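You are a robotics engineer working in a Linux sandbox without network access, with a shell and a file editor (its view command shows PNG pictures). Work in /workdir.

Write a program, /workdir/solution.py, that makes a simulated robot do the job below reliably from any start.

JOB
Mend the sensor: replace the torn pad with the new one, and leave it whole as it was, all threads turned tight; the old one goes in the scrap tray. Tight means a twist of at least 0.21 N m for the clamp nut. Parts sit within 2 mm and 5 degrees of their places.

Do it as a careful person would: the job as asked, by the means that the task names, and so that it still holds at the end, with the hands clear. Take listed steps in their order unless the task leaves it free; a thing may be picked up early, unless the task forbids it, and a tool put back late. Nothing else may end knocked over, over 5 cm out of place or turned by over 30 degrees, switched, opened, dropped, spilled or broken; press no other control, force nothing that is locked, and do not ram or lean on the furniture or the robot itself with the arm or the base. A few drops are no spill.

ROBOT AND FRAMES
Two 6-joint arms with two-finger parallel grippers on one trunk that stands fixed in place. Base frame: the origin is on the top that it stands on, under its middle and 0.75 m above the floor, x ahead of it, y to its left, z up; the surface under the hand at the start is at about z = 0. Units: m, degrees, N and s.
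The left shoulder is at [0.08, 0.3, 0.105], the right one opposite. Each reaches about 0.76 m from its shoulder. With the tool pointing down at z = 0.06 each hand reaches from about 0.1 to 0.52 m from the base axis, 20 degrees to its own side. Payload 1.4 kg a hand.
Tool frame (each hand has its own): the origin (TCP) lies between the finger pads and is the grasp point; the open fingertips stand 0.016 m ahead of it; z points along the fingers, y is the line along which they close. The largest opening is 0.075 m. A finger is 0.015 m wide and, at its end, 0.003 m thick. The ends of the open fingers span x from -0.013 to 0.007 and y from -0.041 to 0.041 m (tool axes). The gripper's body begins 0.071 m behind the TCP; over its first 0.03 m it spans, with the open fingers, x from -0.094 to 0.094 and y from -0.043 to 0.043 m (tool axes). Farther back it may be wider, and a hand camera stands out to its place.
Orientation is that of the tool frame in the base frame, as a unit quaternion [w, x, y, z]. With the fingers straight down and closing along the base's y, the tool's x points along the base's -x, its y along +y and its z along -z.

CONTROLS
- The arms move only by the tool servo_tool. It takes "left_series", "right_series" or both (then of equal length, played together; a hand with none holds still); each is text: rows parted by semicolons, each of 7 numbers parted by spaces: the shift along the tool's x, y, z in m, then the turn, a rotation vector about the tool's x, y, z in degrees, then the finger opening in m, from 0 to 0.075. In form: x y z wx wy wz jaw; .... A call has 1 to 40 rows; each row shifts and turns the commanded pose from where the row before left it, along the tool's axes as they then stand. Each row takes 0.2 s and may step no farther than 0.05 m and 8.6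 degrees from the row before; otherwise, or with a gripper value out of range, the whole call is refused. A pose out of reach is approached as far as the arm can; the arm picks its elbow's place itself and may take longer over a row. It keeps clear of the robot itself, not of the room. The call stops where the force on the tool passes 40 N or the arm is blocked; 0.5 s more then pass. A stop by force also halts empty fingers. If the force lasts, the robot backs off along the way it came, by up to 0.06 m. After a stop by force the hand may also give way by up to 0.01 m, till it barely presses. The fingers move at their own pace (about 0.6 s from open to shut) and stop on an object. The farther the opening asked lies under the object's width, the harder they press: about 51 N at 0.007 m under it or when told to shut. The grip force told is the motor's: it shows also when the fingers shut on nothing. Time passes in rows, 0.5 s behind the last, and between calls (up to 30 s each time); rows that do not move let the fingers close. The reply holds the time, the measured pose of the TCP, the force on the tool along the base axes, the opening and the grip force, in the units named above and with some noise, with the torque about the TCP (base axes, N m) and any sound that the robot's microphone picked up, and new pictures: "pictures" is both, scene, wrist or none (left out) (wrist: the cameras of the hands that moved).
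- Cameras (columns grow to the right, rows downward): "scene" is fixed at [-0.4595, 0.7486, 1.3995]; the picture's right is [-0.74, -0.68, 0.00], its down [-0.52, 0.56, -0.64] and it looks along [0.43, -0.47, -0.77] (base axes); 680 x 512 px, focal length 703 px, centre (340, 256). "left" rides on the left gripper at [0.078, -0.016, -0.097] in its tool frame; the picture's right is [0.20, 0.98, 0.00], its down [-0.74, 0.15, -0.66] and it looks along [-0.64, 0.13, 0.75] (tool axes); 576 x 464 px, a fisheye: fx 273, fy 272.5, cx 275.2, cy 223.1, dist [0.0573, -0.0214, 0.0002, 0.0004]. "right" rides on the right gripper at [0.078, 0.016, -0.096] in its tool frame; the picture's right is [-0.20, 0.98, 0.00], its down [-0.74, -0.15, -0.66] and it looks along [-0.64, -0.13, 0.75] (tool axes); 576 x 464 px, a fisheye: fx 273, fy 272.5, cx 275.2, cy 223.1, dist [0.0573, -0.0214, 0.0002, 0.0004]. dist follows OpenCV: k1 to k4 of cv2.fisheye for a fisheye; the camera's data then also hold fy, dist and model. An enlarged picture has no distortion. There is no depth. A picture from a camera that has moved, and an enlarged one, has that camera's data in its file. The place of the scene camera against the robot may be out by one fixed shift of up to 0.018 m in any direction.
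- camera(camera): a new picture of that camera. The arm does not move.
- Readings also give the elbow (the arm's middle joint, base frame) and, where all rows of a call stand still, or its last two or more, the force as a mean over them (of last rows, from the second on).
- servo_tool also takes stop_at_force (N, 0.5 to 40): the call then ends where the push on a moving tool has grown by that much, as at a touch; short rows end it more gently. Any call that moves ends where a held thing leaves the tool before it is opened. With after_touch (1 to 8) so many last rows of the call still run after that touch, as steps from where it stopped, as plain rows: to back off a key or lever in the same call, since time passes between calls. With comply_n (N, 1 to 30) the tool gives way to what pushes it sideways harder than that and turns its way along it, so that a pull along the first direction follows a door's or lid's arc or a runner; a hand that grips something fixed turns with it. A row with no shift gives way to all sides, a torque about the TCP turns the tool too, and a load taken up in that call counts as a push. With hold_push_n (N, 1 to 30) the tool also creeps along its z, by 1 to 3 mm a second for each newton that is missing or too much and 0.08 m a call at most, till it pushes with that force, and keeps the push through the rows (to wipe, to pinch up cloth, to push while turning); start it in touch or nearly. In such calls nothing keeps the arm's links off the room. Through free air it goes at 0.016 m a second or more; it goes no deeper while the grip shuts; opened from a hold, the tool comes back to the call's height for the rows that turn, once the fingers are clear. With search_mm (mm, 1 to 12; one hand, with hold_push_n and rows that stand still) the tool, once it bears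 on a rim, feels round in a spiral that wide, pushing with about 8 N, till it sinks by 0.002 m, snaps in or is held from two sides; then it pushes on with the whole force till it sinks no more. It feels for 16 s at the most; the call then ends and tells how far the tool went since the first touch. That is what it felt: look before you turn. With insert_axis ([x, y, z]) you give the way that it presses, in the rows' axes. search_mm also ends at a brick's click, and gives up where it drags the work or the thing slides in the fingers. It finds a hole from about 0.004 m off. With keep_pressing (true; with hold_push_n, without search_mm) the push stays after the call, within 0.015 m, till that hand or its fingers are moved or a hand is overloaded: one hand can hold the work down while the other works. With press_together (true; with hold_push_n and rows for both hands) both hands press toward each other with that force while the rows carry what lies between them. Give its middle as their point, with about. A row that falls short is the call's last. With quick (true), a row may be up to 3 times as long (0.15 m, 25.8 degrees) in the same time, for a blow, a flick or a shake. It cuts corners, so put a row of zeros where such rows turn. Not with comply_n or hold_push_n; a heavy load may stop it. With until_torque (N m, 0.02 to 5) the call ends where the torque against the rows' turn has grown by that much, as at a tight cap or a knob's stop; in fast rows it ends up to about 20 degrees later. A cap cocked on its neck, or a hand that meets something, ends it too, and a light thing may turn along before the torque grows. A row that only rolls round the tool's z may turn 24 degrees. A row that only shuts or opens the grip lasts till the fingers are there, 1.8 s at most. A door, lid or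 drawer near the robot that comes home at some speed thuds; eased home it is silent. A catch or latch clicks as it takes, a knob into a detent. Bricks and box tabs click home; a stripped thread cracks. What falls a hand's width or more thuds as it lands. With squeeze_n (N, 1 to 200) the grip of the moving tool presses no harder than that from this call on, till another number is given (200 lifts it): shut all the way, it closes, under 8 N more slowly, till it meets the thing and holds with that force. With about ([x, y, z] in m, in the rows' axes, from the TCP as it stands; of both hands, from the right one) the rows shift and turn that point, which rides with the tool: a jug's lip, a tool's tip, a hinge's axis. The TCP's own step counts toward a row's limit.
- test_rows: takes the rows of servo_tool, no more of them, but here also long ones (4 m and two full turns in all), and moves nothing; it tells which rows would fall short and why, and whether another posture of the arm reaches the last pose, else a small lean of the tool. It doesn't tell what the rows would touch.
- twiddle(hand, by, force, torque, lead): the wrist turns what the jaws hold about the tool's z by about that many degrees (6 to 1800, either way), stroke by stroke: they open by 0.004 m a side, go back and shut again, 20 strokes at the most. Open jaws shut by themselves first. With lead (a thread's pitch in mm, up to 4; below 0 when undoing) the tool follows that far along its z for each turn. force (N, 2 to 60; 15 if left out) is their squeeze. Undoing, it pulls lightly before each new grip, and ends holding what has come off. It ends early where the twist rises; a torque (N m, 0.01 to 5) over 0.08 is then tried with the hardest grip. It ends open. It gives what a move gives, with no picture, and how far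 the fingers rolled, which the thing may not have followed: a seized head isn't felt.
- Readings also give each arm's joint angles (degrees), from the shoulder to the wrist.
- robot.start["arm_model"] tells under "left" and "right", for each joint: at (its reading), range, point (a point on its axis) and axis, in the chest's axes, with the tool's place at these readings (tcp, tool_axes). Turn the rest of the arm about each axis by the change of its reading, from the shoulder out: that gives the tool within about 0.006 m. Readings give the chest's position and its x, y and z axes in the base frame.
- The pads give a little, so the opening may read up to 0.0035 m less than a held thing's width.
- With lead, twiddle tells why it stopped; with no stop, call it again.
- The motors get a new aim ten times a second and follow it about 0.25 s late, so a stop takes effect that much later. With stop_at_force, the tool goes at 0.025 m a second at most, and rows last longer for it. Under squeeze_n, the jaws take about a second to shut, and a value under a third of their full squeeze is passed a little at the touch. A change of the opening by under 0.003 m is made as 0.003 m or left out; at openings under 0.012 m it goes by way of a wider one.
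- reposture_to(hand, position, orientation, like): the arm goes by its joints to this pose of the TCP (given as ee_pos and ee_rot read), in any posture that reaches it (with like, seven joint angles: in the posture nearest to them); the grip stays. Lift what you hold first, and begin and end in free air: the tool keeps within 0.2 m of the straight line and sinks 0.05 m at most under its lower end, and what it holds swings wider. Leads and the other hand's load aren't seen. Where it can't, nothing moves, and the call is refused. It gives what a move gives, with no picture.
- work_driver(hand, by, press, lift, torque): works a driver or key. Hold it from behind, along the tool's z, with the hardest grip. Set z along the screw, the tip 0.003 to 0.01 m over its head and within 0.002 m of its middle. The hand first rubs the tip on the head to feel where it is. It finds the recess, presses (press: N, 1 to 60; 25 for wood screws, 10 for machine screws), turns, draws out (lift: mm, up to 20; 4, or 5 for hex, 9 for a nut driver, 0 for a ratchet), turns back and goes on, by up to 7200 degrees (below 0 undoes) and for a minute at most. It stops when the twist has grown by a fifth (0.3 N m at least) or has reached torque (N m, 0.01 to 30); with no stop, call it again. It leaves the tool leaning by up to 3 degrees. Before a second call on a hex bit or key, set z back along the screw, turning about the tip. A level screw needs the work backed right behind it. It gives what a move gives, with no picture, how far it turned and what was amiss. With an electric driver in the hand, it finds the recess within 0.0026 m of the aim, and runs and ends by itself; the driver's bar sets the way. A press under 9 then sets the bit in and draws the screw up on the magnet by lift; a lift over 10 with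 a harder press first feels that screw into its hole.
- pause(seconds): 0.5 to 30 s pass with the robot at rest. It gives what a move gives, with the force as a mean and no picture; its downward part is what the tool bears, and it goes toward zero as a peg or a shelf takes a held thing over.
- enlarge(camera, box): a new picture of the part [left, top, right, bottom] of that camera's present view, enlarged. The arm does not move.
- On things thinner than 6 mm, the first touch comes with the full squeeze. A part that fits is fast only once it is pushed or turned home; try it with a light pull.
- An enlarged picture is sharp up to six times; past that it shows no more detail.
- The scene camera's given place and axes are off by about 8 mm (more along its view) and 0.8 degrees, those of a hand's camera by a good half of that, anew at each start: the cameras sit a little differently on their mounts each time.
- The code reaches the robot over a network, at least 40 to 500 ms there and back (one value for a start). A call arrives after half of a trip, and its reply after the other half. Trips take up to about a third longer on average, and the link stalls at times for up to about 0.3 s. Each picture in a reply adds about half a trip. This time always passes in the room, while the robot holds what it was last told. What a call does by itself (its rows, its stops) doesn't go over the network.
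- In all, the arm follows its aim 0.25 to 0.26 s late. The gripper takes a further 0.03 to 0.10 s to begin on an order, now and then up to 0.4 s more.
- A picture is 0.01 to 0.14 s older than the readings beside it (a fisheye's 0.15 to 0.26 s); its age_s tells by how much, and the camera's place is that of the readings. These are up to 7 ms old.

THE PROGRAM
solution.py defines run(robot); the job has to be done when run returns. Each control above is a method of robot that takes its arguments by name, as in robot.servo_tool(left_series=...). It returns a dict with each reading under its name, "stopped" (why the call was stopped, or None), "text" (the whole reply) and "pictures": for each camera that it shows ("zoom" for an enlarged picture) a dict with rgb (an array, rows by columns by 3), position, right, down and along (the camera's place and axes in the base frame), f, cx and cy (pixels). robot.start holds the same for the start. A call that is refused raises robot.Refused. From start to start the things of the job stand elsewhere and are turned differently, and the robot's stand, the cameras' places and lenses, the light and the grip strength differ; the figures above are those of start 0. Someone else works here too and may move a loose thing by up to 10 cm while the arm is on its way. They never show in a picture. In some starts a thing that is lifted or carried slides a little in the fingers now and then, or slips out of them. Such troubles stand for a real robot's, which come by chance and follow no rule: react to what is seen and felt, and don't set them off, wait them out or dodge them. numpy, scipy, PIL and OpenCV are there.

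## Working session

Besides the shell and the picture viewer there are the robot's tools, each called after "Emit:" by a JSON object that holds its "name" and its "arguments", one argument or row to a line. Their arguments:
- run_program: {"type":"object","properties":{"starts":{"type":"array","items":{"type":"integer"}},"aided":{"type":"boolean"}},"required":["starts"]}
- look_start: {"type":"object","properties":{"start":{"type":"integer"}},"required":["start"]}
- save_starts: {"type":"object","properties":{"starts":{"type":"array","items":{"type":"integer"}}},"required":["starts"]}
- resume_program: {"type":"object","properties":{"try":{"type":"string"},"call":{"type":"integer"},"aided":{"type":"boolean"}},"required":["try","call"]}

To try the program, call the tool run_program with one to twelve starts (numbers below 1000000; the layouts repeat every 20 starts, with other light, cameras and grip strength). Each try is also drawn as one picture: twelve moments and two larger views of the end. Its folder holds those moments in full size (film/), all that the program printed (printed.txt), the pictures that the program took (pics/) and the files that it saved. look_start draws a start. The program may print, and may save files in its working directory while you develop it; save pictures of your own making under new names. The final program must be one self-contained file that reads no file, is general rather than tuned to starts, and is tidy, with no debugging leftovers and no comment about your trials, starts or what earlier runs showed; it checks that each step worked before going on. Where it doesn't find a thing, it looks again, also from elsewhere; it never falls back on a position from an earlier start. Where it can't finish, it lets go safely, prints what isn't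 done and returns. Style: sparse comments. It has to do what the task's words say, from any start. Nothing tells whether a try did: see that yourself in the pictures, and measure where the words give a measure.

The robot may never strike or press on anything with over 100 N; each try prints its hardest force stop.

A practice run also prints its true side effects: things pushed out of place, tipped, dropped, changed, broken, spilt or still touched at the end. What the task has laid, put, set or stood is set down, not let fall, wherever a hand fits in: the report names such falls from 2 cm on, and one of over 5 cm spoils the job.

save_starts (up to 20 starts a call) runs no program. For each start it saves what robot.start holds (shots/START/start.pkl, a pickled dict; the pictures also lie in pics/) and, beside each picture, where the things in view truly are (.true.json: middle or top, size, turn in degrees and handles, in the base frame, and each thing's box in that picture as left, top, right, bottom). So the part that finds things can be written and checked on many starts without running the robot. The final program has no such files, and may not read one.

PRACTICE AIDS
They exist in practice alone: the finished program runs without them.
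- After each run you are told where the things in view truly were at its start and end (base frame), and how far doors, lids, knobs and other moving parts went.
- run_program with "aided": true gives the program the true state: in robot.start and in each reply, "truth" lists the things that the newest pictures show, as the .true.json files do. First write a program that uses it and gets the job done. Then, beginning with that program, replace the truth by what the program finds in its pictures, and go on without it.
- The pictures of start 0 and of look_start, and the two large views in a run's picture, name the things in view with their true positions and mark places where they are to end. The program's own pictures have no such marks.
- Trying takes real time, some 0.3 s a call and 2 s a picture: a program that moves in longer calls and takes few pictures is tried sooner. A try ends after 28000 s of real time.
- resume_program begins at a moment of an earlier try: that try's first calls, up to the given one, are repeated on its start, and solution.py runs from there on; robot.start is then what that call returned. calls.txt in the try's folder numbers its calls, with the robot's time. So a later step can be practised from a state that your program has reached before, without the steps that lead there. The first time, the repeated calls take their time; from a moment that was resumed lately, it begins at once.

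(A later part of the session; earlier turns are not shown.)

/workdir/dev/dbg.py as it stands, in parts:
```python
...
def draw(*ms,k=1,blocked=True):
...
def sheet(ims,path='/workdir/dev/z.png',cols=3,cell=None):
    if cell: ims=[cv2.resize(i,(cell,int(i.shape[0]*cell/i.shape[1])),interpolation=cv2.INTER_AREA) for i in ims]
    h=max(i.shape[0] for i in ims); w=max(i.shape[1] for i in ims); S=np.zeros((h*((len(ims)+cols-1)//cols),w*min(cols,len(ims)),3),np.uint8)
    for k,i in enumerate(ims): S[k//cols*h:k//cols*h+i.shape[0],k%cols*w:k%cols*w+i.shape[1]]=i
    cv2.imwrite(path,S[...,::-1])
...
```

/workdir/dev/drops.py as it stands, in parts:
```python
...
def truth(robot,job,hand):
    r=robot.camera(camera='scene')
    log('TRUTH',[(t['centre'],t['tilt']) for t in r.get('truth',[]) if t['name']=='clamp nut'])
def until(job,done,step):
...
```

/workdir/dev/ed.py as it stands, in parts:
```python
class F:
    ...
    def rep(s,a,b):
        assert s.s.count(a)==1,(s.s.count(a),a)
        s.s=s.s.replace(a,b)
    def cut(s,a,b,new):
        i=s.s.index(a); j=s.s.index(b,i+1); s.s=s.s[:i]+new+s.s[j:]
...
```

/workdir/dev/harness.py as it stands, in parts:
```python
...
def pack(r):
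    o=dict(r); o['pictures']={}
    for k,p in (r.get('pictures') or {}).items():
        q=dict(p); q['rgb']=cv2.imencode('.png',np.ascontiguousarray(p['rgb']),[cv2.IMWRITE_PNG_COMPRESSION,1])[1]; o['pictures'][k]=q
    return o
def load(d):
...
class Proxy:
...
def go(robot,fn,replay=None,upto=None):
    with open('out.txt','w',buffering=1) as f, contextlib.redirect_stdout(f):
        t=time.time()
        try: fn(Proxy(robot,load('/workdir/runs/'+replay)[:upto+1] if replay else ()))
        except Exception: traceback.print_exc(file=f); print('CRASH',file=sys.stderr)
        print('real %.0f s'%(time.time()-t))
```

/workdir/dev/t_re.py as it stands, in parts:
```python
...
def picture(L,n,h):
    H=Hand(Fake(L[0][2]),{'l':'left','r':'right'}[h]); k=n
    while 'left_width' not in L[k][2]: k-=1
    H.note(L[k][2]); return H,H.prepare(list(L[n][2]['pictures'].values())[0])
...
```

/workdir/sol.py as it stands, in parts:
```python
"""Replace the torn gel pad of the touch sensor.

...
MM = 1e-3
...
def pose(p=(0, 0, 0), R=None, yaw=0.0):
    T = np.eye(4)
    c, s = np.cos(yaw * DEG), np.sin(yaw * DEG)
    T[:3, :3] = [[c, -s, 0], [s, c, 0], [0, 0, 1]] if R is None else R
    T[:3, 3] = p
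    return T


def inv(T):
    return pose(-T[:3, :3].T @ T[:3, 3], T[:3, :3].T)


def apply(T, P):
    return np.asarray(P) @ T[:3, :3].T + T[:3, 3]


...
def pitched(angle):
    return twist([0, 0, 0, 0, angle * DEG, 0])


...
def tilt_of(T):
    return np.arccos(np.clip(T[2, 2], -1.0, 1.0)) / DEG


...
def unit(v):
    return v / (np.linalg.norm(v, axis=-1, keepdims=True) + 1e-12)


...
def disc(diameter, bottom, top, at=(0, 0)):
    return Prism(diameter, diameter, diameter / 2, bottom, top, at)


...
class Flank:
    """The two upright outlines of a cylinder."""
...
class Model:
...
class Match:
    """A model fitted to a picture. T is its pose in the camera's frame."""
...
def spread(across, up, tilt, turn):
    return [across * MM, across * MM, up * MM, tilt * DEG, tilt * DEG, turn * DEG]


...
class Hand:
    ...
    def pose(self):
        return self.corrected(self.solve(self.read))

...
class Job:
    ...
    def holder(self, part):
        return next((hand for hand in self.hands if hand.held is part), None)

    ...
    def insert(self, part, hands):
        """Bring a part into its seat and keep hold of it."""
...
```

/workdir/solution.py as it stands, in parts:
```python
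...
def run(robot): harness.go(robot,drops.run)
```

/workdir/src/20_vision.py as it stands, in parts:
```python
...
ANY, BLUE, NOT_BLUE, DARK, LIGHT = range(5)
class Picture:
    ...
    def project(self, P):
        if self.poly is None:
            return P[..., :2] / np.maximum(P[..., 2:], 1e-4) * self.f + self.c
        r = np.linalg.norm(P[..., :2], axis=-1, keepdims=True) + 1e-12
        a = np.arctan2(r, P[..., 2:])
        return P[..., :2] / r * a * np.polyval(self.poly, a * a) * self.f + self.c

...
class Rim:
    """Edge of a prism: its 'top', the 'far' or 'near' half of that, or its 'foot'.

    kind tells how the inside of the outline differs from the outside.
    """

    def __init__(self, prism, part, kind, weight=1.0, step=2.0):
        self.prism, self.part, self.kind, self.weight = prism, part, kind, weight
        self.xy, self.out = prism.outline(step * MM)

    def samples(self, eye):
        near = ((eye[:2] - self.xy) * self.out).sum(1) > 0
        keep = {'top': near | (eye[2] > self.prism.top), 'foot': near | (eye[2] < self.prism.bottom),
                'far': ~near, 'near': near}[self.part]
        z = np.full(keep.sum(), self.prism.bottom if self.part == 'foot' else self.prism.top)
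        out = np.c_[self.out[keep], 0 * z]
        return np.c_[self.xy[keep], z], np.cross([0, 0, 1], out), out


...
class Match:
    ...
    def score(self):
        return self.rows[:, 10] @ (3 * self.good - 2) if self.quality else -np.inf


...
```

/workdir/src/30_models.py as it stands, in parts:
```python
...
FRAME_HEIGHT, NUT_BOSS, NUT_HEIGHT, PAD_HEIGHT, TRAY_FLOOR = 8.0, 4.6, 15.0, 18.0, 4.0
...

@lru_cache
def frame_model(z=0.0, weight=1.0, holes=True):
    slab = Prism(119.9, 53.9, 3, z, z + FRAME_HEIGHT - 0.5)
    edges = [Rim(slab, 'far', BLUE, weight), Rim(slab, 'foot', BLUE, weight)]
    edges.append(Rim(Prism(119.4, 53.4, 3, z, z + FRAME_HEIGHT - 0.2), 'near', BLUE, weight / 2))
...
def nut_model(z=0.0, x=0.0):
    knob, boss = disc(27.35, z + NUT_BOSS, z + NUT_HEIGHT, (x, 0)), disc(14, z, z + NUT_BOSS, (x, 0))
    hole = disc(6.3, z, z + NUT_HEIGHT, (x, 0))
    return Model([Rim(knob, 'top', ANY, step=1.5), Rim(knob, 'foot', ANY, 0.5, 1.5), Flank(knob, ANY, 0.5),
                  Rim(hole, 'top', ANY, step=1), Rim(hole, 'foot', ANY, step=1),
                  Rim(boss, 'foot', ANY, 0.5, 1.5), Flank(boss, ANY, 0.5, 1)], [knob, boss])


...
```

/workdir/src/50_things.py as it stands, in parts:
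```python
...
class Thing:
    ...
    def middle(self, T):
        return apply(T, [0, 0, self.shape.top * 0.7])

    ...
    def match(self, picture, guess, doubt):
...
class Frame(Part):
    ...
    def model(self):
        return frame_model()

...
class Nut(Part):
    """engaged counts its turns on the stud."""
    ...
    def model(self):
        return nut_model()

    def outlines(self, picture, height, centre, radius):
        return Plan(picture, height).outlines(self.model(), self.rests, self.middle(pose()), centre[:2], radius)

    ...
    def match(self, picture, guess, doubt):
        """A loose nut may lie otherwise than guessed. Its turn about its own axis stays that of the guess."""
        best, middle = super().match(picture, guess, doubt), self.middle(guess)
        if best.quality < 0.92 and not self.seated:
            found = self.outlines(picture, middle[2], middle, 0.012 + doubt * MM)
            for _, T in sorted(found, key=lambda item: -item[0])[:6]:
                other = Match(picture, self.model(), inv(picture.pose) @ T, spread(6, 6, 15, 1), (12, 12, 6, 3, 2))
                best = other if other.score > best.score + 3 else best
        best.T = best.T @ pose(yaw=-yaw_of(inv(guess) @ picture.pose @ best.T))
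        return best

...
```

View /workdir/dev/z.png

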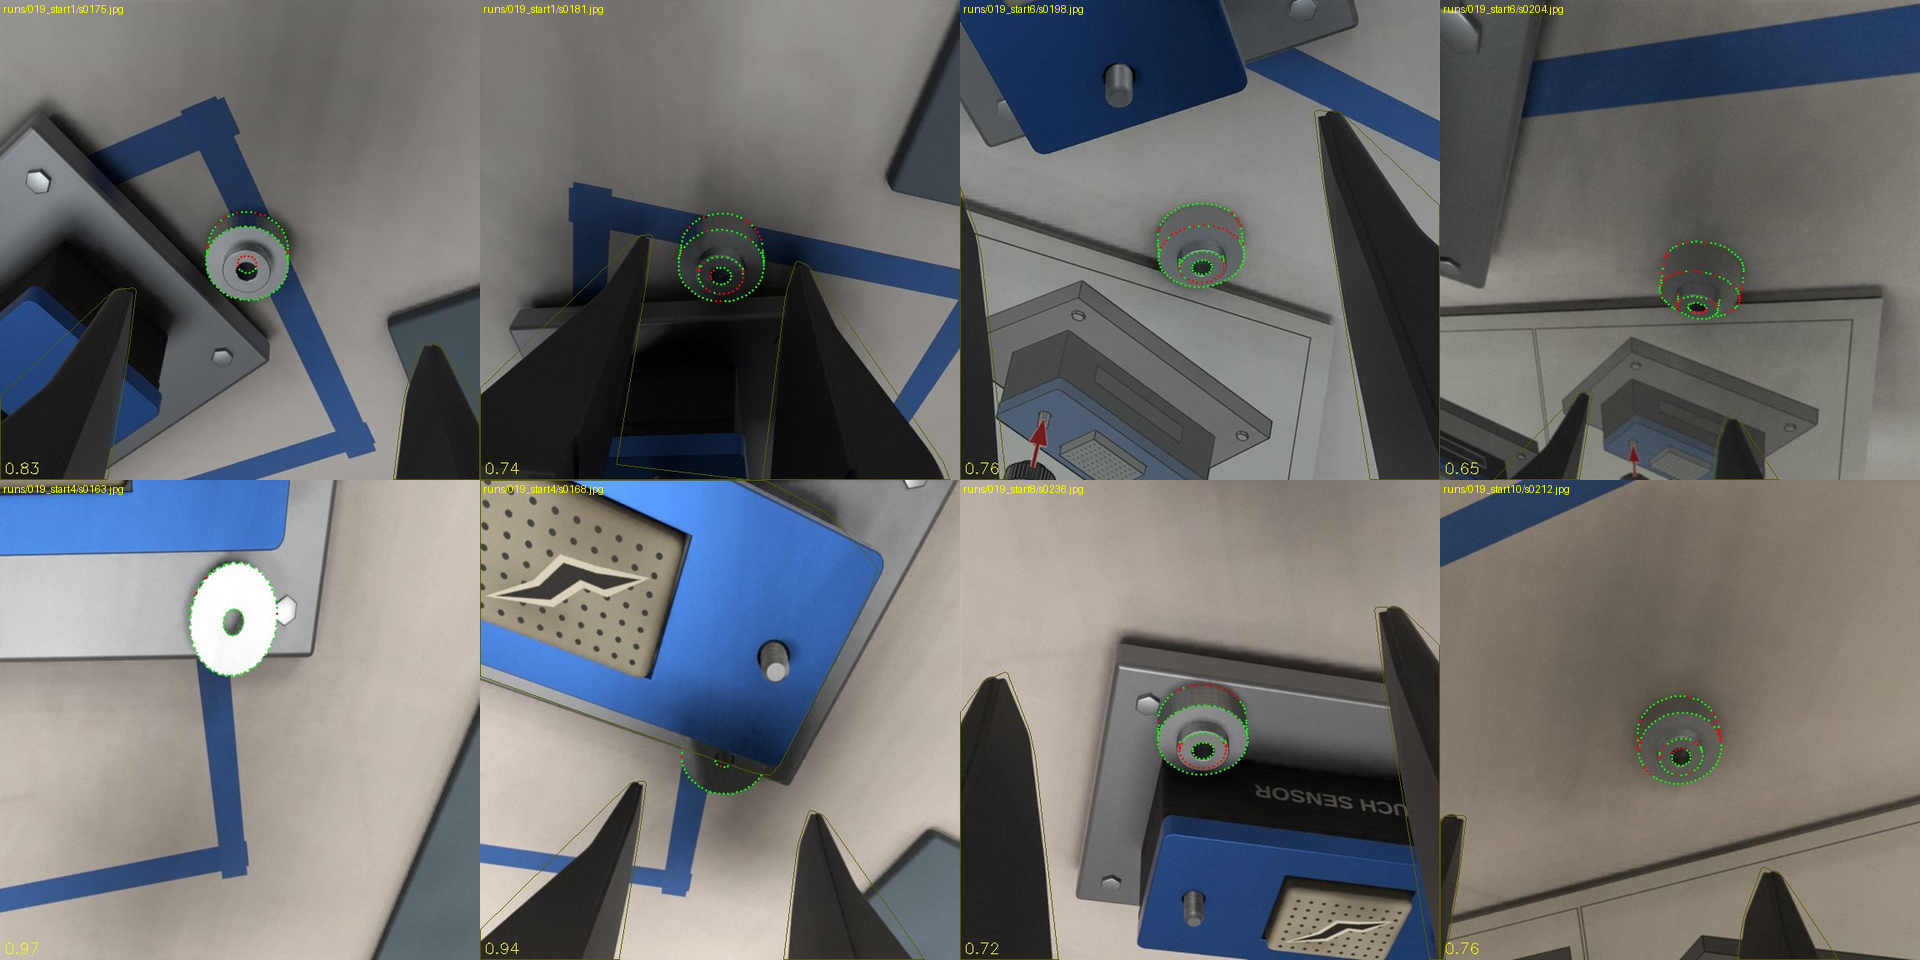

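```bash
cd /workdir; cat > dev/t_collect.py <<'E'
"""replays runs (same code) and keeps every nut measurement with its truth: t_collect.py MODULE OUT RUN..."""
import sys,os,pickle,io,contextlib; sys.path[:0]=['/workdir/dev','/workdir']
import harness, sol, importlib, numpy as np, cv2
mod=importlib.import_module(sys.argv[1]); os.makedirs('/tmp/rp',exist_ok=True); os.chdir('/tmp/rp')
out=[]; m0=sol.Nut.measure; JOB=[]
i0=sol.Job.__init__
def init(s,r): i0(s,r); JOB.append(s)
sol.Job.__init__=init
for d in sys.argv[3:]:
    L=harness.load('/workdir/runs/'+d); P=harness.Proxy(None,L)
    def measure(s,pic,guess,doubt):
        r=L[P.n][2]; tr=[t for t in r['truth'] if t['name']=='clamp nut']; se=[t for t in r['truth'] if t['name']=='touch sensor']
        S=[t for t in L[0][2]['truth'] if t['name']=='touch sensor'][0]; job=JOB[-1]
        W=sol.pose((*S['centre'][:2],0),yaw=S['yaw']); K=job.sensor.pose
        if W[:3,0]@K[:3,0]<0: W=W@sol.pose(yaw=180)
        X=K@sol.inv(W)
        out.append(dict(run=d,n=P.n,data=harness.pack(r)['pictures']['zoom'],pose=pic.pose.copy(),blocked=cv2.imencode('.png',pic.blocked)[1],guess=guess.copy(),doubt=doubt,seated=s.seated,held=job.holder(s) is not None,
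                        truth=[(sol.apply(X,t['centre']),t['tilt']) for t in tr]))
        return m0(s,pic,guess,doubt)
    sol.Nut.measure=measure
    try:
        with contextlib.redirect_stdout(io.StringIO()): mod.run(P)
    except (harness.Ended,Exception) as e: print(d,P.n,repr(e)[:100])
    print(d,len(out),flush=True)
pickle.dump(out,open('/workdir/dev/'+sys.argv[2],'wb'))
E
(python dev/t_collect.py drops nA.pkl 019_start1 019_start6 019_start8 & python dev/t_collect.py drops nB.pkl 019_start4 019_start10 019_start18; wait)
```

```text
019_start1 276 Failed('too many')
019_start1 43
019_start4 176
019_start6 226
019_start10 235
Still running in the background as job /tmp/bash_jobs.1000/5907bfb8c655 (pid 5533).
```

```bash
cd /workdir; cat > dev/t_lab.py <<'E'
"""runs Nut.measure on the labelled set"""
import sys,pickle,time; sys.path[:0]=['/workdir/dev','/workdir']
from dbg import *; import sol
def items(files):
    for f in files:
        for o in pickle.load(open('/workdir/dev/'+f,'rb')):
            d=dict(o['data']); d['rgb']=cv2.imdecode(d['rgb'],1); pic=Picture(d); pic.pose=o['pose']; pic.blocked=cv2.imdecode(o['blocked'],0)
            yield o,pic
def label(o,pic,T):
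    nut=Nut(1); m=nut.middle(T)-pic.pose[:3,3]; best=(9,None)
    for c,t in o['truth']:
        v=c-pic.pose[:3,3]; e=np.linalg.norm(np.cross(unit(m),v))
        if e<best[0]: best=(e,t,np.linalg.norm(m)-np.linalg.norm(v))
    return best
if __name__=='__main__':
    R=[]; ims=[]; seen=set()
    for o,pic in items(sys.argv[2:]):
        key=(o['run'],*(o['guess'][:3,3]*100).round(),*(pic.pose[:3,3]*50).round(),o['doubt'])
        if key in seen: continue
        seen.add(key)
        nut=Nut(1); nut.seated=o['seated']; m=nut.match(pic,o['guess'],o['doubt'])
        if not m.quality: continue
        T=pic.pose@m.T; L=label(o,pic,T)
        share=[m.good[m.rows[:,11]==k].mean() if (m.rows[:,11]==k).any() else np.nan for k in range(len(m.model.edges))]
        R.append(dict(run=o['run'],n=o['n'],doubt=o['doubt'],held=o['held'],q=m.quality,count=m.count,tilt=tilt_of(T),err=L[0],true=L[1],depth=L[2] if len(L)>2 else 0,share=np.array(share),im=cv2.imencode('.jpg',draw(m))[1],uv=pic.project(apply(m.T,[0,0,.01])),k=pic.f[0]/np.linalg.norm(m.T[:3,3])))
    pickle.dump(R,open('/workdir/dev/'+sys.argv[1],'wb'))
E
cat > dev/t_lab2.py <<'E'
import sys,pickle; sys.path[:0]=['/workdir/dev','/workdir']
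from dbg import *
R=sum((pickle.load(open('/workdir/dev/'+f,'rb')) for f in('rA.pkl','rB.pkl')),[])
def cls(r):
    if r['err']>.010 or abs(r['depth'])>.025: return 'false'
    return 'ok%d'%(30*round(r['true']/30)) if abs(r['tilt']-r['true'])<20 else 'wrong%d'%(30*round(r['true']/30))
G={}
for r in R: G.setdefault(cls(r),[]).append(r)
for k,v in sorted(G.items()):
    print(k,len(v),'q',np.percentile([r['q'] for r in v],[0,10,50,90,100]),'depth',np.percentile([r['depth']*1e3 for r in v],[10,50,90]))
bad=[r for k,v in G.items() for r in v if (k.startswith('ok') and r['q']<float(sys.argv[1])) or (not k.startswith('ok') and r['q']>float(sys.argv[2]))]
ims=[]
for r in bad[:40]:
    print(cls(r),r['run'],r['n'],r['doubt'],'q %.2f n %d tilt %.0f'%(r['q'],r['count'],r['tilt']),r['share'])
    im=cv2.getRectSubPix(cv2.imdecode(r['im'],1),(int(r['k']*.06),)*2,tuple(map(float,r['uv']))); im=cv2.resize(im,(240,240)); cv2.putText(im,'%s %s %d %.2f'%(cls(r),r['run'][9:],r['n'],r['q']),(3,14),0,.5,(255,255,0)); ims.append(im)
if ims: sheet(ims,cols=8)
E
cat > /tmp/e6.py <<'E'
import sys; sys.path.insert(0,'/workdir/dev')
from ed import F
with F('20_vision.py') as f:
    f.rep("self.rows[:, 10] @ (3 * self.good - 2)","self.rows[:, 10] @ (self.good - 0.25)")
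with F('50_things.py') as f:
    f.rep("best.score + 3","best.score + 1")
E
python /tmp/e6.py; dev/build.sh; (python dev/t_lab.py rA.pkl nA.pkl & python dev/t_lab.py rB.pkl nB.pkl; wait); python dev/t_lab2.py .76 .58
```

```text
false 118 q [0.12 0.28 0.45 0.61 1.  ] depth [-138.56  -27.92   64.81]
ok0 110 q [0.8  0.9  0.95 0.99 1.  ] depth [-5.08 -3.36 -1.38]
ok180 49 q [0.59 0.65 0.71 0.8  0.93] depth [-8.13 -4.44  1.49]
ok30 1 q [0.98 0.98 0.98 0.98 0.98] depth [-7.04 -7.04 -7.04]
ok90 8 q [0.72 0.78 0.82 0.95 0.96] depth [-3.59 -1.17  1.09]
wrong0 1 q [0.57 0.57 0.57 0.57 0.57] depth [-13.4 -13.4 -13.4]
wrong180 21 q [0.62 0.75 0.81 0.9  0.93] depth [-1.33  0.34  1.88]
false 019_start1 150 8 q 1.00 n 77 tilt 1 [ 1.  1. nan  1. nan nan nan]
false 019_start6 229 12 q 0.77 n 110 tilt 178 [0.75 0.84 0.83  nan 1.   0.39 0.62]
false 019_start6 252 12 q 0.72 n 101 tilt 178 [0.75 0.61 0.75  nan 1.   0.54 0.75]
false 019_start6 285 12 q 0.61 n 65 tilt 39 [0.64 0.33 0.83 0.62  nan  nan  nan]
false 019_start6 359 12 q 0.74 n 82 tilt 36 [0.73 0.65 1.   0.75  nan  nan  nan]
false 019_start6 370 12 q 0.71 n 101 tilt 178 [0.93 0.64 0.83  nan 0.56 0.54 0.75]
false 019_start6 456 12 q 0.60 n 68 tilt 41 [0.64 0.41 0.5  0.75  nan 0.3   nan]
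false 019_start6 459 12 q 0.59 n 61 tilt 39 [0.61 0.44 0.17 0.81  nan  nan  nan]
false 019_start6 464 12 q 0.65 n 73 tilt 93 [0.66 0.59 0.5  0.69  nan 0.75  nan]
false 019_start6 478 12 q 0.58 n 65 tilt 97 [0.77 0.43 0.08 0.31  nan 0.4   nan]
false 019_start6 501 12 q 0.61 n 64 tilt 44 [0.7  0.44 0.42 0.5   nan  nan  nan]
false 019_start6 517 12 q 0.59 n 64 tilt 53 [0.75 0.26 0.17 0.81  nan 0.   0.  ]
false 019_start6 518 12 q 0.65 n 73 tilt 48 [0.8  0.52 0.33 0.62  nan 0.   0.  ]
false 019_start8 233 12 q 0.62 n 72 tilt 90 [0.7  0.44 0.58 0.62  nan 0.33  nan]
false 019_start8 255 20 q 0.74 n 77 tilt 92 [1.   0.11 0.   1.    nan 0.15 0.  ]
false 019_start8 330 12 q 0.89 n 90 tilt 40 [1.   0.27 0.92 1.    nan  nan  nan]
false 019_start4 267 12 q 0.58 n 8 tilt 88 [1.   0.17  nan  nan  nan  nan  nan]
false 019_start10 149 12 q 0.72 n 76 tilt 105 [1.   0.07 0.17 1.    nan 0.   0.  ]
wrong180 019_start1 175 12 q 0.82 n 88 tilt 1 [1.   0.67 0.67 0.38  nan  nan  nan]
wrong180 019_start1 179 8 q 0.77 n 80 tilt 1 [0.96 0.48 0.75 0.31  nan  nan  nan]
wrong180 019_start1 181 8 q 0.80 n 87 tilt 2 [0.91 0.68 1.   0.44  nan  nan  nan]
wrong180 019_start1 187 8 q 0.81 n 88 tilt 1 [0.91 0.8  0.75 0.5   nan  nan  nan]
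wrong180 019_start1 189 8 q 0.81 n 87 tilt 1 [0.95 0.84 0.5  0.44  nan  nan  nan]
wrong180 019_start1 193 8 q 0.75 n 81 tilt 1 [0.91 0.72 0.75 0.19  nan  nan  nan]
wrong180 019_start1 236 20 q 0.83 n 92 tilt 0 [0.95 0.88 0.92 0.38  nan  nan  nan]
wrong180 019_start1 252 8 q 0.62 n 68 tilt 1 [0.73 0.65 0.5  0.25  nan  nan  nan]
wrong180 019_start1 253 20 q 0.66 n 75 tilt 1 [0.75 0.85 0.58 0.25  nan  nan  nan]
wrong180 019_start1 257 12 q 0.85 n 91 tilt 1 [1.   0.76 0.83 0.38  nan  nan  nan]
wrong180 019_start1 260 8 q 0.76 n 78 tilt 2 [0.95 0.32 0.92 0.38  nan  nan  nan]
wrong180 019_start1 262 8 q 0.82 n 87 tilt 2 [0.95 0.56 1.   0.5   nan  nan  nan]
wrong180 019_start6 149 12 q 0.80 n 83 tilt 1 [1.   0.54 0.58 0.38  nan  nan  nan]
wrong180 019_start6 154 8 q 0.84 n 86 tilt 16 [1.   0.45 1.   0.5   nan  nan  nan]
wrong180 019_start6 156 8 q 0.93 n 92 tilt 12 [1.   1.   1.   0.62  nan  nan  nan]
wrong180 019_start6 162 8 q 0.91 n 92 tilt 10 [1.  1.  1.  0.5 nan nan nan]
wrong180 019_start6 164 8 q 0.90 n 89 tilt 9 [1.   0.8  1.   0.56  nan  nan  nan]
wrong180 019_start8 203 12 q 0.76 n 81 tilt 3 [0.91 0.65 0.5  0.44  nan  nan  nan]
wrong180 019_start8 208 8 q 0.81 n 89 tilt 2 [0.91 0.76 1.   0.44  nan  nan  nan]
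wrong180 019_start8 236 12 q 0.81 n 83 tilt 1 [1.   0.46 0.58 0.5   nan  nan  nan]
wrong180 019_start8 241 8 q 0.86 n 94 tilt 1 [0.93 0.96 0.67 0.62  nan  nan  nan]
ok180 019_start6 198 12 q 0.75 n 106 tilt 179 [0.74 0.71 0.92  nan 1.   0.43 0.88]
```

View /workdir/dev/z.png

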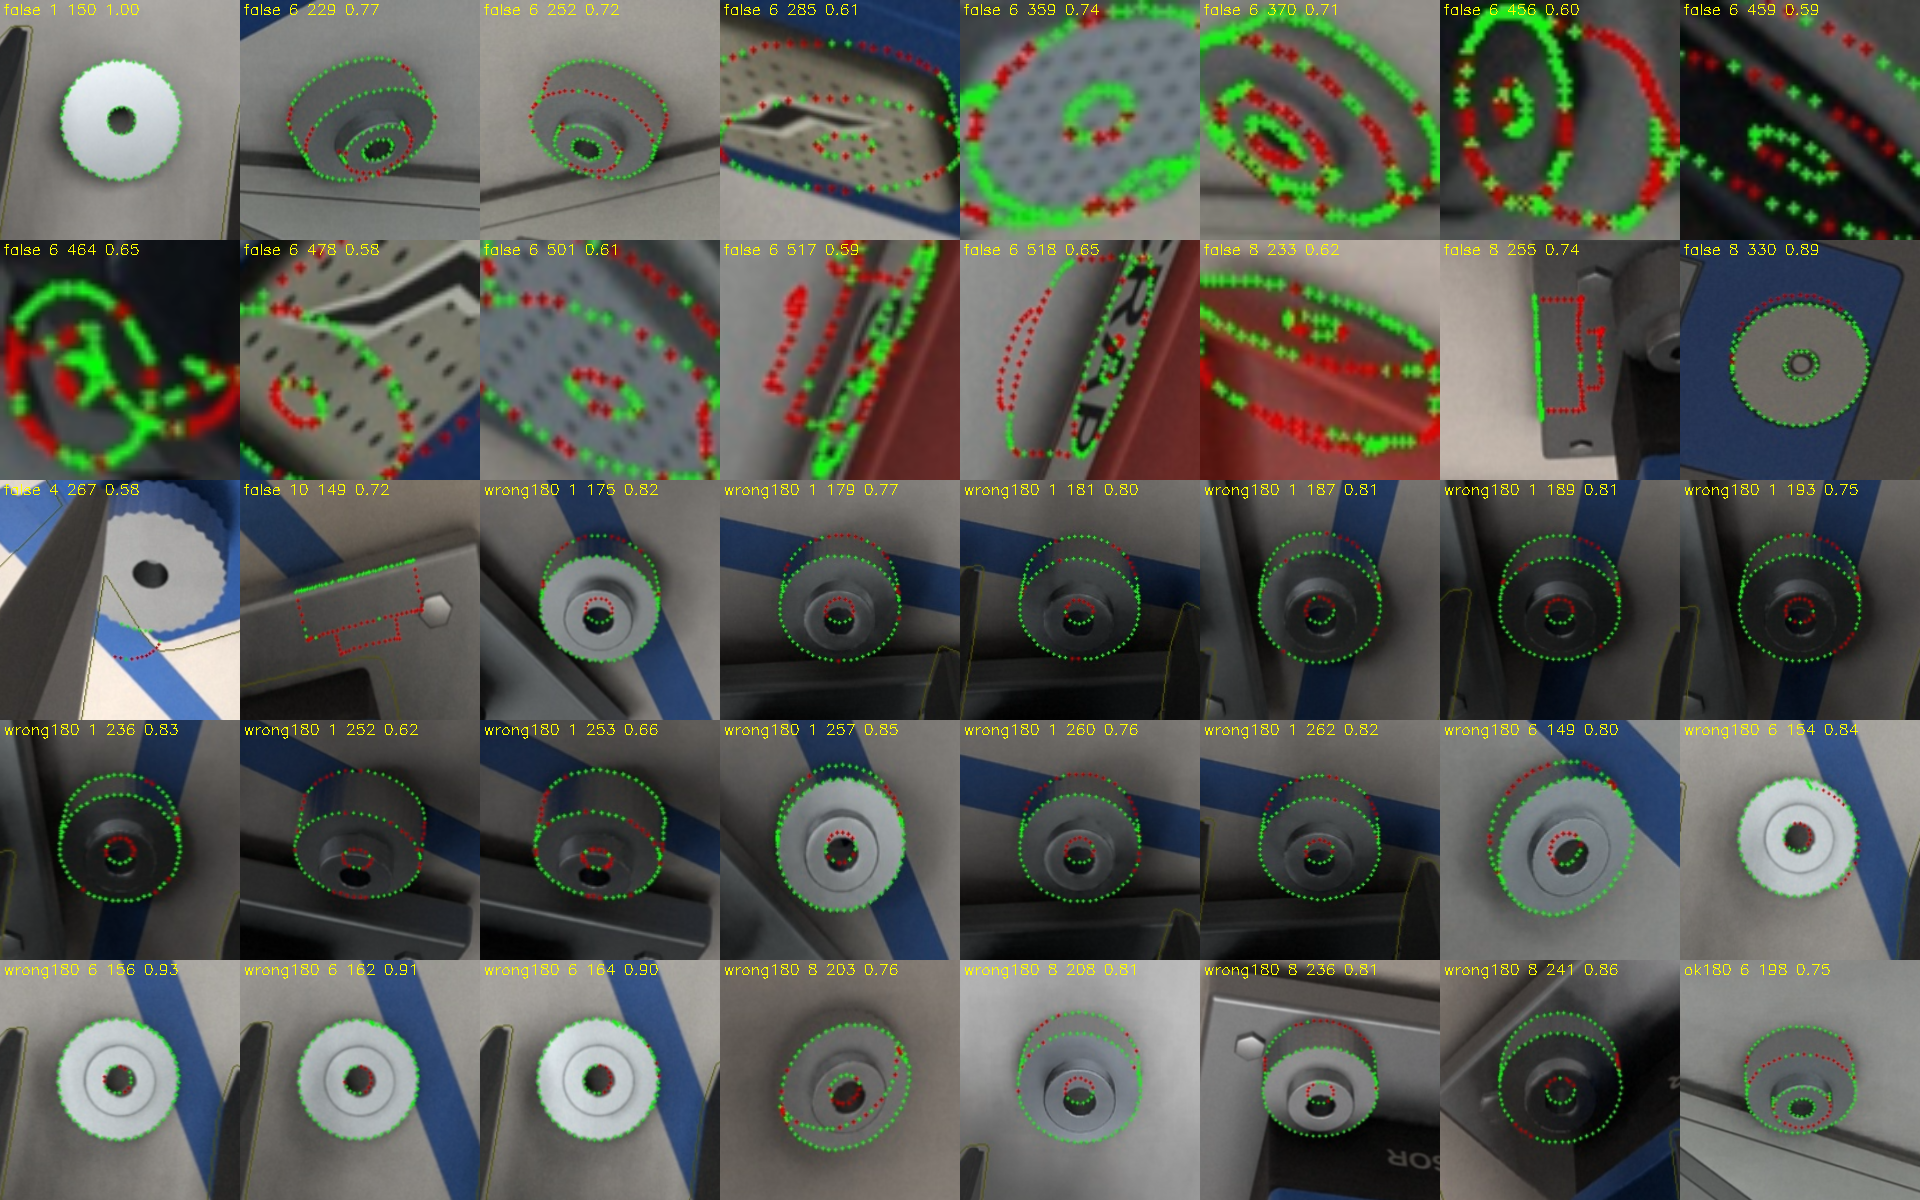

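```bash
cd /workdir; cat > dev/t_boss.py <<'E'
from t_lab import *
R=sum((pickle.load(open('/workdir/dev/'+f,'rb')) for f in('rA.pkl','rB.pkl')),[])
want={(r['run'],r['n']) for r in R if r['true']==180 and r['err']<.01 and r['k']>2300}
rows=[]
knob=disc(27.35,NUT_BOSS,NUT_HEIGHT); km=Model([Rim(knob,'top',ANY,step=1.5),Rim(knob,'foot',ANY,1,1.5),Flank(knob,ANY,.5)],[knob])
A=[]
for o,pic in items(['nA.pkl','nB.pkl']):
    if (o['run'],o['n']) not in want: continue
    nut=Nut(1); nut.seated=False; m=nut.match(pic,o['guess'],o['doubt']); T=pic.pose@m.T
    mid=apply(T,[0,0,.0098]); T=pose(mid)@pitched(180)@pose((0,0,-.0098))
    m=Match(pic,km,inv(pic.pose)@T,spread(3,3,1,1),(6,3,2))
    if m.quality<.8: continue
    # edge strength of circles of radius r at height z
    a=np.arange(0,360,6)*DEG; eye=inv(m.T)[:3,3]; S=np.zeros((17,40))
    g=cv2.GaussianBlur(np.log(pic.rgb.mean(-1)+10),(0,0),.8); gy,gx=np.gradient(g)
    for i,z in enumerate(np.arange(17)*.5-2):
        for j,r in enumerate(np.arange(40)*.2+2):
            P=np.c_[r*np.cos(a),r*np.sin(a),0*a+z]*MM; uv=pic.project(apply(m.T,P)); t=unit(np.roll(uv,-1,0)-np.roll(uv,1,0))
            f=lambda im: cv2.remap(im,uv[None].astype(np.float32),None,cv2.INTER_LINEAR)[0]
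            S[i,j]=np.mean(np.minimum(abs(f(gx)*t[:,1]-f(gy)*t[:,0]),.04))
    i,j=np.unravel_index(S[:,:12].argmax(),(17,12)); k,l=np.unravel_index(S[:,18:].argmax(),(17,22))
    print(o['run'],o['n'],'view %.0f'%(np.degrees(np.arccos(-eye[2]/np.linalg.norm(eye)))),'hole z %.1f d %.1f'%(i*.5-2,2*(j*.2+2)),'boss z %.1f d %.1f'%(k*.5-2,2*((l+18)*.2+2)))
    A.append(S)
S=np.mean(A,0); print((S[2:8]*1000).round().astype(int)[:,2:36])
E
python dev/t_boss.py
```

```text
019_start1 175 view 29 hole z -1.0 d 6.4 boss z 0.0 d 14.8
019_start1 181 view 33 hole z -0.5 d 6.8 boss z 0.0 d 15.6
019_start1 187 view 28 hole z -0.5 d 6.8 boss z -0.5 d 14.8
019_start1 189 view 33 hole z -0.5 d 6.8 boss z -0.5 d 14.8
019_start1 193 view 30 hole z -0.5 d 6.8 boss z -0.5 d 14.8
019_start1 236 view 30 hole z -0.5 d 6.8 boss z 0.0 d 14.8
019_start1 257 view 17 hole z -2.0 d 6.8 boss z -0.5 d 14.8
019_start1 262 view 32 hole z 0.0 d 6.8 boss z 0.0 d 15.6
019_start6 149 view 25 hole z -1.0 d 6.8 boss z 0.0 d 15.2
019_start6 154 view 5 hole z -2.0 d 6.0 boss z -1.5 d 14.8
019_start6 156 view 6 hole z -2.0 d 6.0 boss z -1.5 d 14.8
019_start6 162 view 5 hole z -2.0 d 6.0 boss z -1.5 d 14.8
019_start6 164 view 3 hole z -2.0 d 6.0 boss z -2.0 d 14.8
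019_start8 203 view 25 hole z -1.0 d 6.4 boss z 0.5 d 15.2
019_start8 208 view 30 hole z -0.5 d 6.8 boss z -0.5 d 16.0
019_start8 210 view 36 hole z -0.5 d 6.8 boss z -0.5 d 16.0
019_start8 214 view 59 hole z -0.5 d 6.4 boss z -0.5 d 16.4
019_start8 216 view 69 hole z -0.5 d 6.0 boss z -0.5 d 16.4
019_start8 236 view 40 hole z -0.5 d 6.4 boss z 0.0 d 14.8
019_start8 241 view 30 hole z 0.0 d 6.4 boss z 0.0 d 14.8
019_start8 249 view 23 hole z 0.0 d 6.8 boss z 0.0 d 15.2
019_start10 163 view 24 hole z -1.0 d 6.4 boss z 0.0 d 16.4
[[26 28 31 33 36 37 37 35 31 25 18 13 10  8  7  7  7  7  7  9 12 16 20 27 32 32 32 31 31 28 24 19 16 14]
 [24 26 31 36 39 40 39 37 35 26 15 11  9  8  7  6  6  7  8  9 12 14 17 24 32 35 34 31 34 33 27 19 15 14]
 [23 24 31 37 39 39 39 38 35 22 14 12 10  9  8  7  7  8  9 10 12 14 16 21 29 35 36 29 33 33 30 22 16 15]
 [25 26 30 34 37 38 38 35 30 22 15 13 12 11 10  9 10 10 11 13 14 15 16 20 27 31 33 28 28 29 30 26 19 17]
 [27 28 29 30 33 35 34 31 28 23 17 14 13 12 12 12 12 13 14 14 15 15 17 20 25 27 28 26 26 28 28 26 22 19]
 [29 28 29 30 30 30 29 28 27 23 18 16 14 14 14 14 14 15 15 15 15 16 17 19 23 24 25 22 24 28 29 27 24 22]]
```

```bash
cd /workdir; cat > /tmp/e7.py <<'E'
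import sys; sys.path.insert(0,'/workdir/dev')
from ed import F
with F('20_vision.py') as f:
    f.rep('''"""Edge of a prism: its 'top', the 'far' or 'near' half of that, or its 'foot'.
''','''"""Edge of a prism: its 'top', the 'far' or 'near' half of that, its 'foot', or either 'mouth' of a hole.
''')
    f.cut("        keep = {'top': near","        out = np.c_[self.out[keep]",'''        grazing = 0.15 * np.linalg.norm(eye[:2] - self.prism.at)
        above, below = eye[2] > self.prism.top + grazing, eye[2] < self.prism.bottom - grazing
        keep = {'top': near | above, 'foot': near | below, 'far': ~near, 'near': near,
                'mouth': np.full(len(near), above or below)}[self.part]
        low = self.part == 'foot' or self.part == 'mouth' and below
        z = np.full(keep.sum(), self.prism.bottom if low else self.prism.top)
''')
with F('30_models.py') as f:
    f.cut("    knob, boss = disc(27.35","\n\n@lru_cache\ndef stud_model",'''    knob, boss = disc(27.35, z + NUT_BOSS, z + NUT_HEIGHT, (x, 0)), disc(14.9, z - 0.3, z + NUT_BOSS, (x, 0))
    return Model([Rim(knob, 'top', ANY, step=1.5), Rim(knob, 'foot', ANY, 0.5, 1.5), Flank(knob, ANY, 0.5),
                  Rim(disc(6.4, z - 0.3, z + NUT_HEIGHT, (x, 0)), 'mouth', ANY, step=1), Rim(boss, 'foot', ANY, 0.5, 1.5),
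                  Flank(disc(16, z, z + NUT_BOSS, (x, 0)), ANY, 0.5, 1)], [knob, boss])
''')
with F('50_things.py') as f:
    f.cut("        best, middle = super().match(picture, guess, doubt)","        best.T = best.T @ pose(yaw=",'''        def better(best, T):
            other = Match(picture, self.model(), T, spread(6, 6, 15, 1), (12, 12, 6, 3, 2))
            return other if other.score > best.score + 1 else best

        best, middle = super().match(picture, guess, doubt), self.middle(guess)
        if self.seated:
            return best
        found = self.outlines(picture, middle[2], middle, 0.012 + doubt * MM) if best.quality < 0.92 else []
        for _, T in sorted(found, key=lambda item: -item[0])[:6]:
            best = better(best, inv(picture.pose) @ T)
        best = better(best, best.T @ pose((0, 0, (NUT_BOSS + NUT_HEIGHT) * MM)) @ pitched(180))
''')
E
python /tmp/e7.py; dev/build.sh; (python dev/t_lab.py rA.pkl nA.pkl & python dev/t_lab.py rB.pkl nB.pkl; wait); python dev/t_lab2.py .72 .6
```

```text
false 117 q [0.11 0.28 0.45 0.6  1.  ] depth [-138.87  -28.66   64.92]
ok0 110 q [0.8  0.9  0.95 1.   1.  ] depth [-5.12 -3.34 -1.25]
ok180 64 q [0.65 0.73 0.81 0.88 0.94] depth [-5.07 -1.35  2.35]
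ok30 1 q [0.98 0.98 0.98 0.98 0.98] depth [-7.1 -7.1 -7.1]
ok90 8 q [0.89 0.9  0.94 0.96 0.96] depth [-1.68 -0.04  2.3 ]
wrong0 1 q [0.58 0.58 0.58 0.58 0.58] depth [-13.42 -13.42 -13.42]
wrong180 7 q [0.78 0.82 0.85 0.89 0.9 ] depth [-1.25  1.41  1.99]
false 019_start1 150 8 q 1.00 n 82 tilt 1 [ 1.  1. nan  1. nan nan]
false 019_start6 229 12 q 0.87 n 127 tilt 178 [0.86 0.87 0.75 1.   0.75 1.  ]
false 019_start6 252 12 q 0.75 n 110 tilt 179 [0.7  0.57 0.83 1.   0.79 0.88]
false 019_start6 359 12 q 0.72 n 82 tilt 36 [0.71 0.62 1.   0.7   nan  nan]
false 019_start6 370 12 q 0.75 n 108 tilt 178 [0.96 0.64 0.75 0.65 0.71 0.75]
false 019_start6 456 12 q 0.62 n 74 tilt 41 [0.64 0.41 0.5  0.8  0.42  nan]
false 019_start6 464 12 q 0.63 n 74 tilt 93 [0.66 0.59 0.42 0.7  0.29  nan]
false 019_start6 517 12 q 0.68 n 80 tilt 47 [0.75 0.52 0.33 0.9  0.14  nan]
false 019_start6 518 12 q 0.65 n 76 tilt 48 [0.8  0.52 0.33 0.65 0.   0.  ]
false 019_start8 231 12 q 0.77 n 20 tilt 139 [1.   0.31 1.    nan  nan  nan]
false 019_start8 330 12 q 0.82 n 84 tilt 38 [0.91 0.04 1.   1.    nan  nan]
false 019_start10 231 12 q 0.72 n 56 tilt 56 [1.   0.59 0.25  nan 0.57 0.25]
ok180 019_start6 204 8 q 0.65 n 86 tilt 177 [0.54 0.43 0.42 1.   0.82 0.62]
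ok180 019_start6 328 8 q 0.71 n 96 tilt 179 [0.7  0.51 0.58 0.85 0.86 0.75]
ok180 019_start6 329 20 q 0.71 n 99 tilt 178 [0.52 0.62 0.58 0.95 0.89 0.75]
wrong180 019_start1 257 12 q 0.85 n 95 tilt 1 [1.   0.72 0.92 0.5   nan  nan]
wrong180 019_start1 260 8 q 0.78 n 84 tilt 2 [0.96 0.4  0.92 0.45  nan  nan]
wrong180 019_start6 154 8 q 0.86 n 91 tilt 11 [1.   0.82 1.   0.45  nan  nan]
wrong180 019_start6 156 8 q 0.84 n 87 tilt 16 [1.   0.42 1.   0.55  nan  nan]
wrong180 019_start6 162 8 q 0.88 n 93 tilt 10 [1.   1.   1.   0.45  nan  nan]
wrong180 019_start6 164 8 q 0.90 n 94 tilt 9 [1.   1.   1.   0.55  nan  nan]
wrong180 019_start8 208 8 q 0.85 n 95 tilt 1 [0.98 0.76 0.92 0.5   nan  nan]
```

View /workdir/dev/z.png

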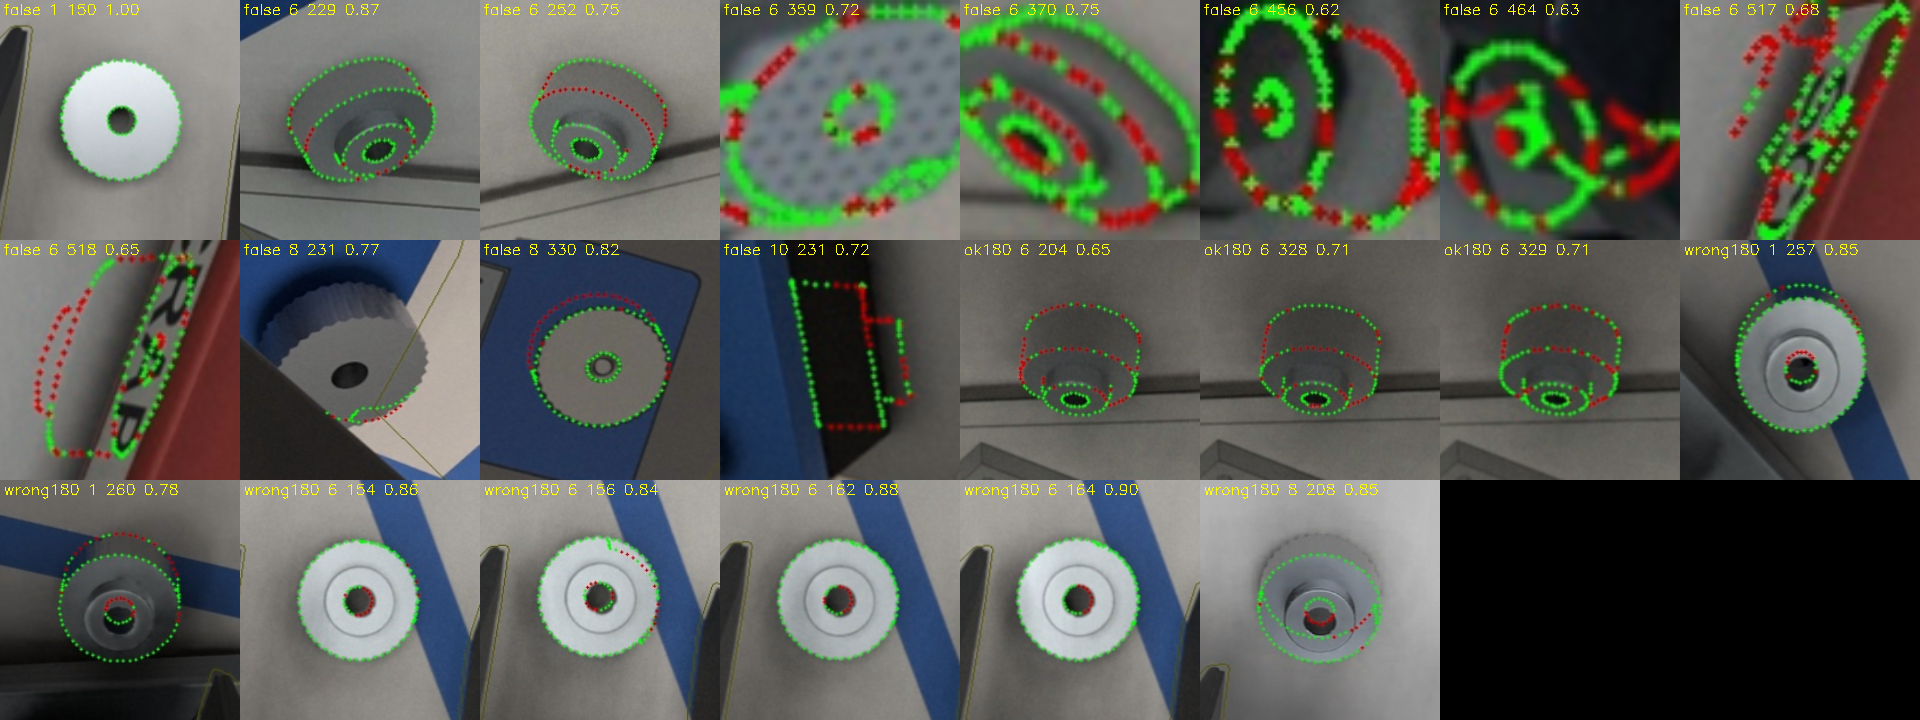

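```bash
cd /workdir; cat > dev/t_flip.py <<'E'
from t_lab import *
want={('019_start1',257),('019_start1',260),('019_start6',154),('019_start6',156),('019_start6',164),('019_start8',208)}
ims=[]
for o,pic in items(['nA.pkl']):
    if (o['run'],o['n']) not in want: continue
    nut=Nut(1); nut.seated=False; b=nut.match(pic,o['guess'],o['doubt']); print(o['run'],o['n'],'%.1f'%b.score)
    mid=apply(pic.pose@b.T,[0,0,.0098])
    for T in (b.T@pose((0,0,.0196))@pitched(180),inv(pic.pose)@pose(mid)@pitched(180)@pose((0,0,-.0098))):
      for sp,re in((spread(6,6,15,1),(12,12,6,3,2)),(spread(3,3,3,1),(6,3,2))):
        m=Match(pic,nut.model(),T,sp,re)
        print('   %.1f q %.2f tilt %.0f'%(m.score,m.quality,tilt_of(pic.pose@m.T)),np.array([m.good[m.rows[:,11]==k].mean() if (m.rows[:,11]==k).any() else np.nan for k in range(6)]))
    im=cv2.getRectSubPix(draw(m),(int(pic.f[0]/np.linalg.norm(m.T[:3,3])*.05),)*2,tuple(map(float,pic.project(apply(m.T,[0,0,.01]))))); ims.append(cv2.resize(im,(320,320),interpolation=cv2.INTER_CUBIC))
sheet(ims,cols=6)
E
python dev/t_flip.py 2>&1 | grep -v Warn
```

```text
019_start1 257 56.9
   52.5 q 0.83 tilt 168 [1.   0.46 1.   1.   1.   1.  ]
   64.5 q 0.92 tilt 179 [0.71 1.   0.92 1.   1.   1.  ]
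   52.5 q 0.83 tilt 168 [1.   0.46 1.   1.   1.   1.  ]
   64.8 q 0.92 tilt 179 [0.72 1.   1.   0.95 1.   1.  ]
019_start1 260 49.9
   47.2 q 0.74 tilt 178 [0.48 0.93 0.92 0.7  0.82 0.62]
   47.8 q 0.74 tilt 178 [0.52 0.93 0.92 0.7  0.79 0.62]
   47.8 q 0.74 tilt 178 [0.48 0.91 0.92 0.7  0.89 0.62]
   48.8 q 0.75 tilt 179 [0.36 0.89 0.92 0.9  0.93 0.62]
019_start6 154 55.4
   46.5 q 0.95 tilt 178 [ nan 1.    nan 0.85 1.   1.  ]
   28.0 q 0.70 tilt 173 [ nan 0.71  nan 0.55 0.89  nan]
   47.2 q 0.96 tilt 178 [1.   1.    nan 0.85 1.   1.  ]
   53.2 q 1.00 tilt 179 [ 1.  1. nan  1.  1.  1.]
019_start6 156 54.1
   46.5 q 0.95 tilt 179 [ nan 1.    nan 0.85 1.   1.  ]
   35.5 q 0.65 tilt 167 [0.5  1.   1.   0.3  0.39 1.  ]
   50.0 q 0.99 tilt 179 [1.   1.    nan 0.95 1.   1.  ]
   52.2 q 0.99 tilt 179 [1.   1.    nan 0.95 1.   1.  ]
019_start6 164 58.1
   46.5 q 1.00 tilt 179 [nan  1. nan  1.  1. nan]
   30.5 q 0.71 tilt 172 [ nan 1.    nan 0.35 0.64 0.75]
   46.5 q 1.00 tilt 179 [nan  1. nan  1.  1. nan]
   46.5 q 1.00 tilt 179 [nan  1. nan  1.  1. nan]
019_start8 208 56.4
   52.8 q 0.79 tilt 179 [0.84 0.71 0.83 0.65 1.   1.  ]
   52.2 q 0.79 tilt 179 [0.68 0.96 0.92 0.5  0.93 1.  ]
   50.2 q 0.77 tilt 179 [0.72 0.71 0.92 0.65 1.   1.  ]
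   53.2 q 0.80 tilt 179 [0.76 0.75 0.92 0.7  1.   1.  ]
```

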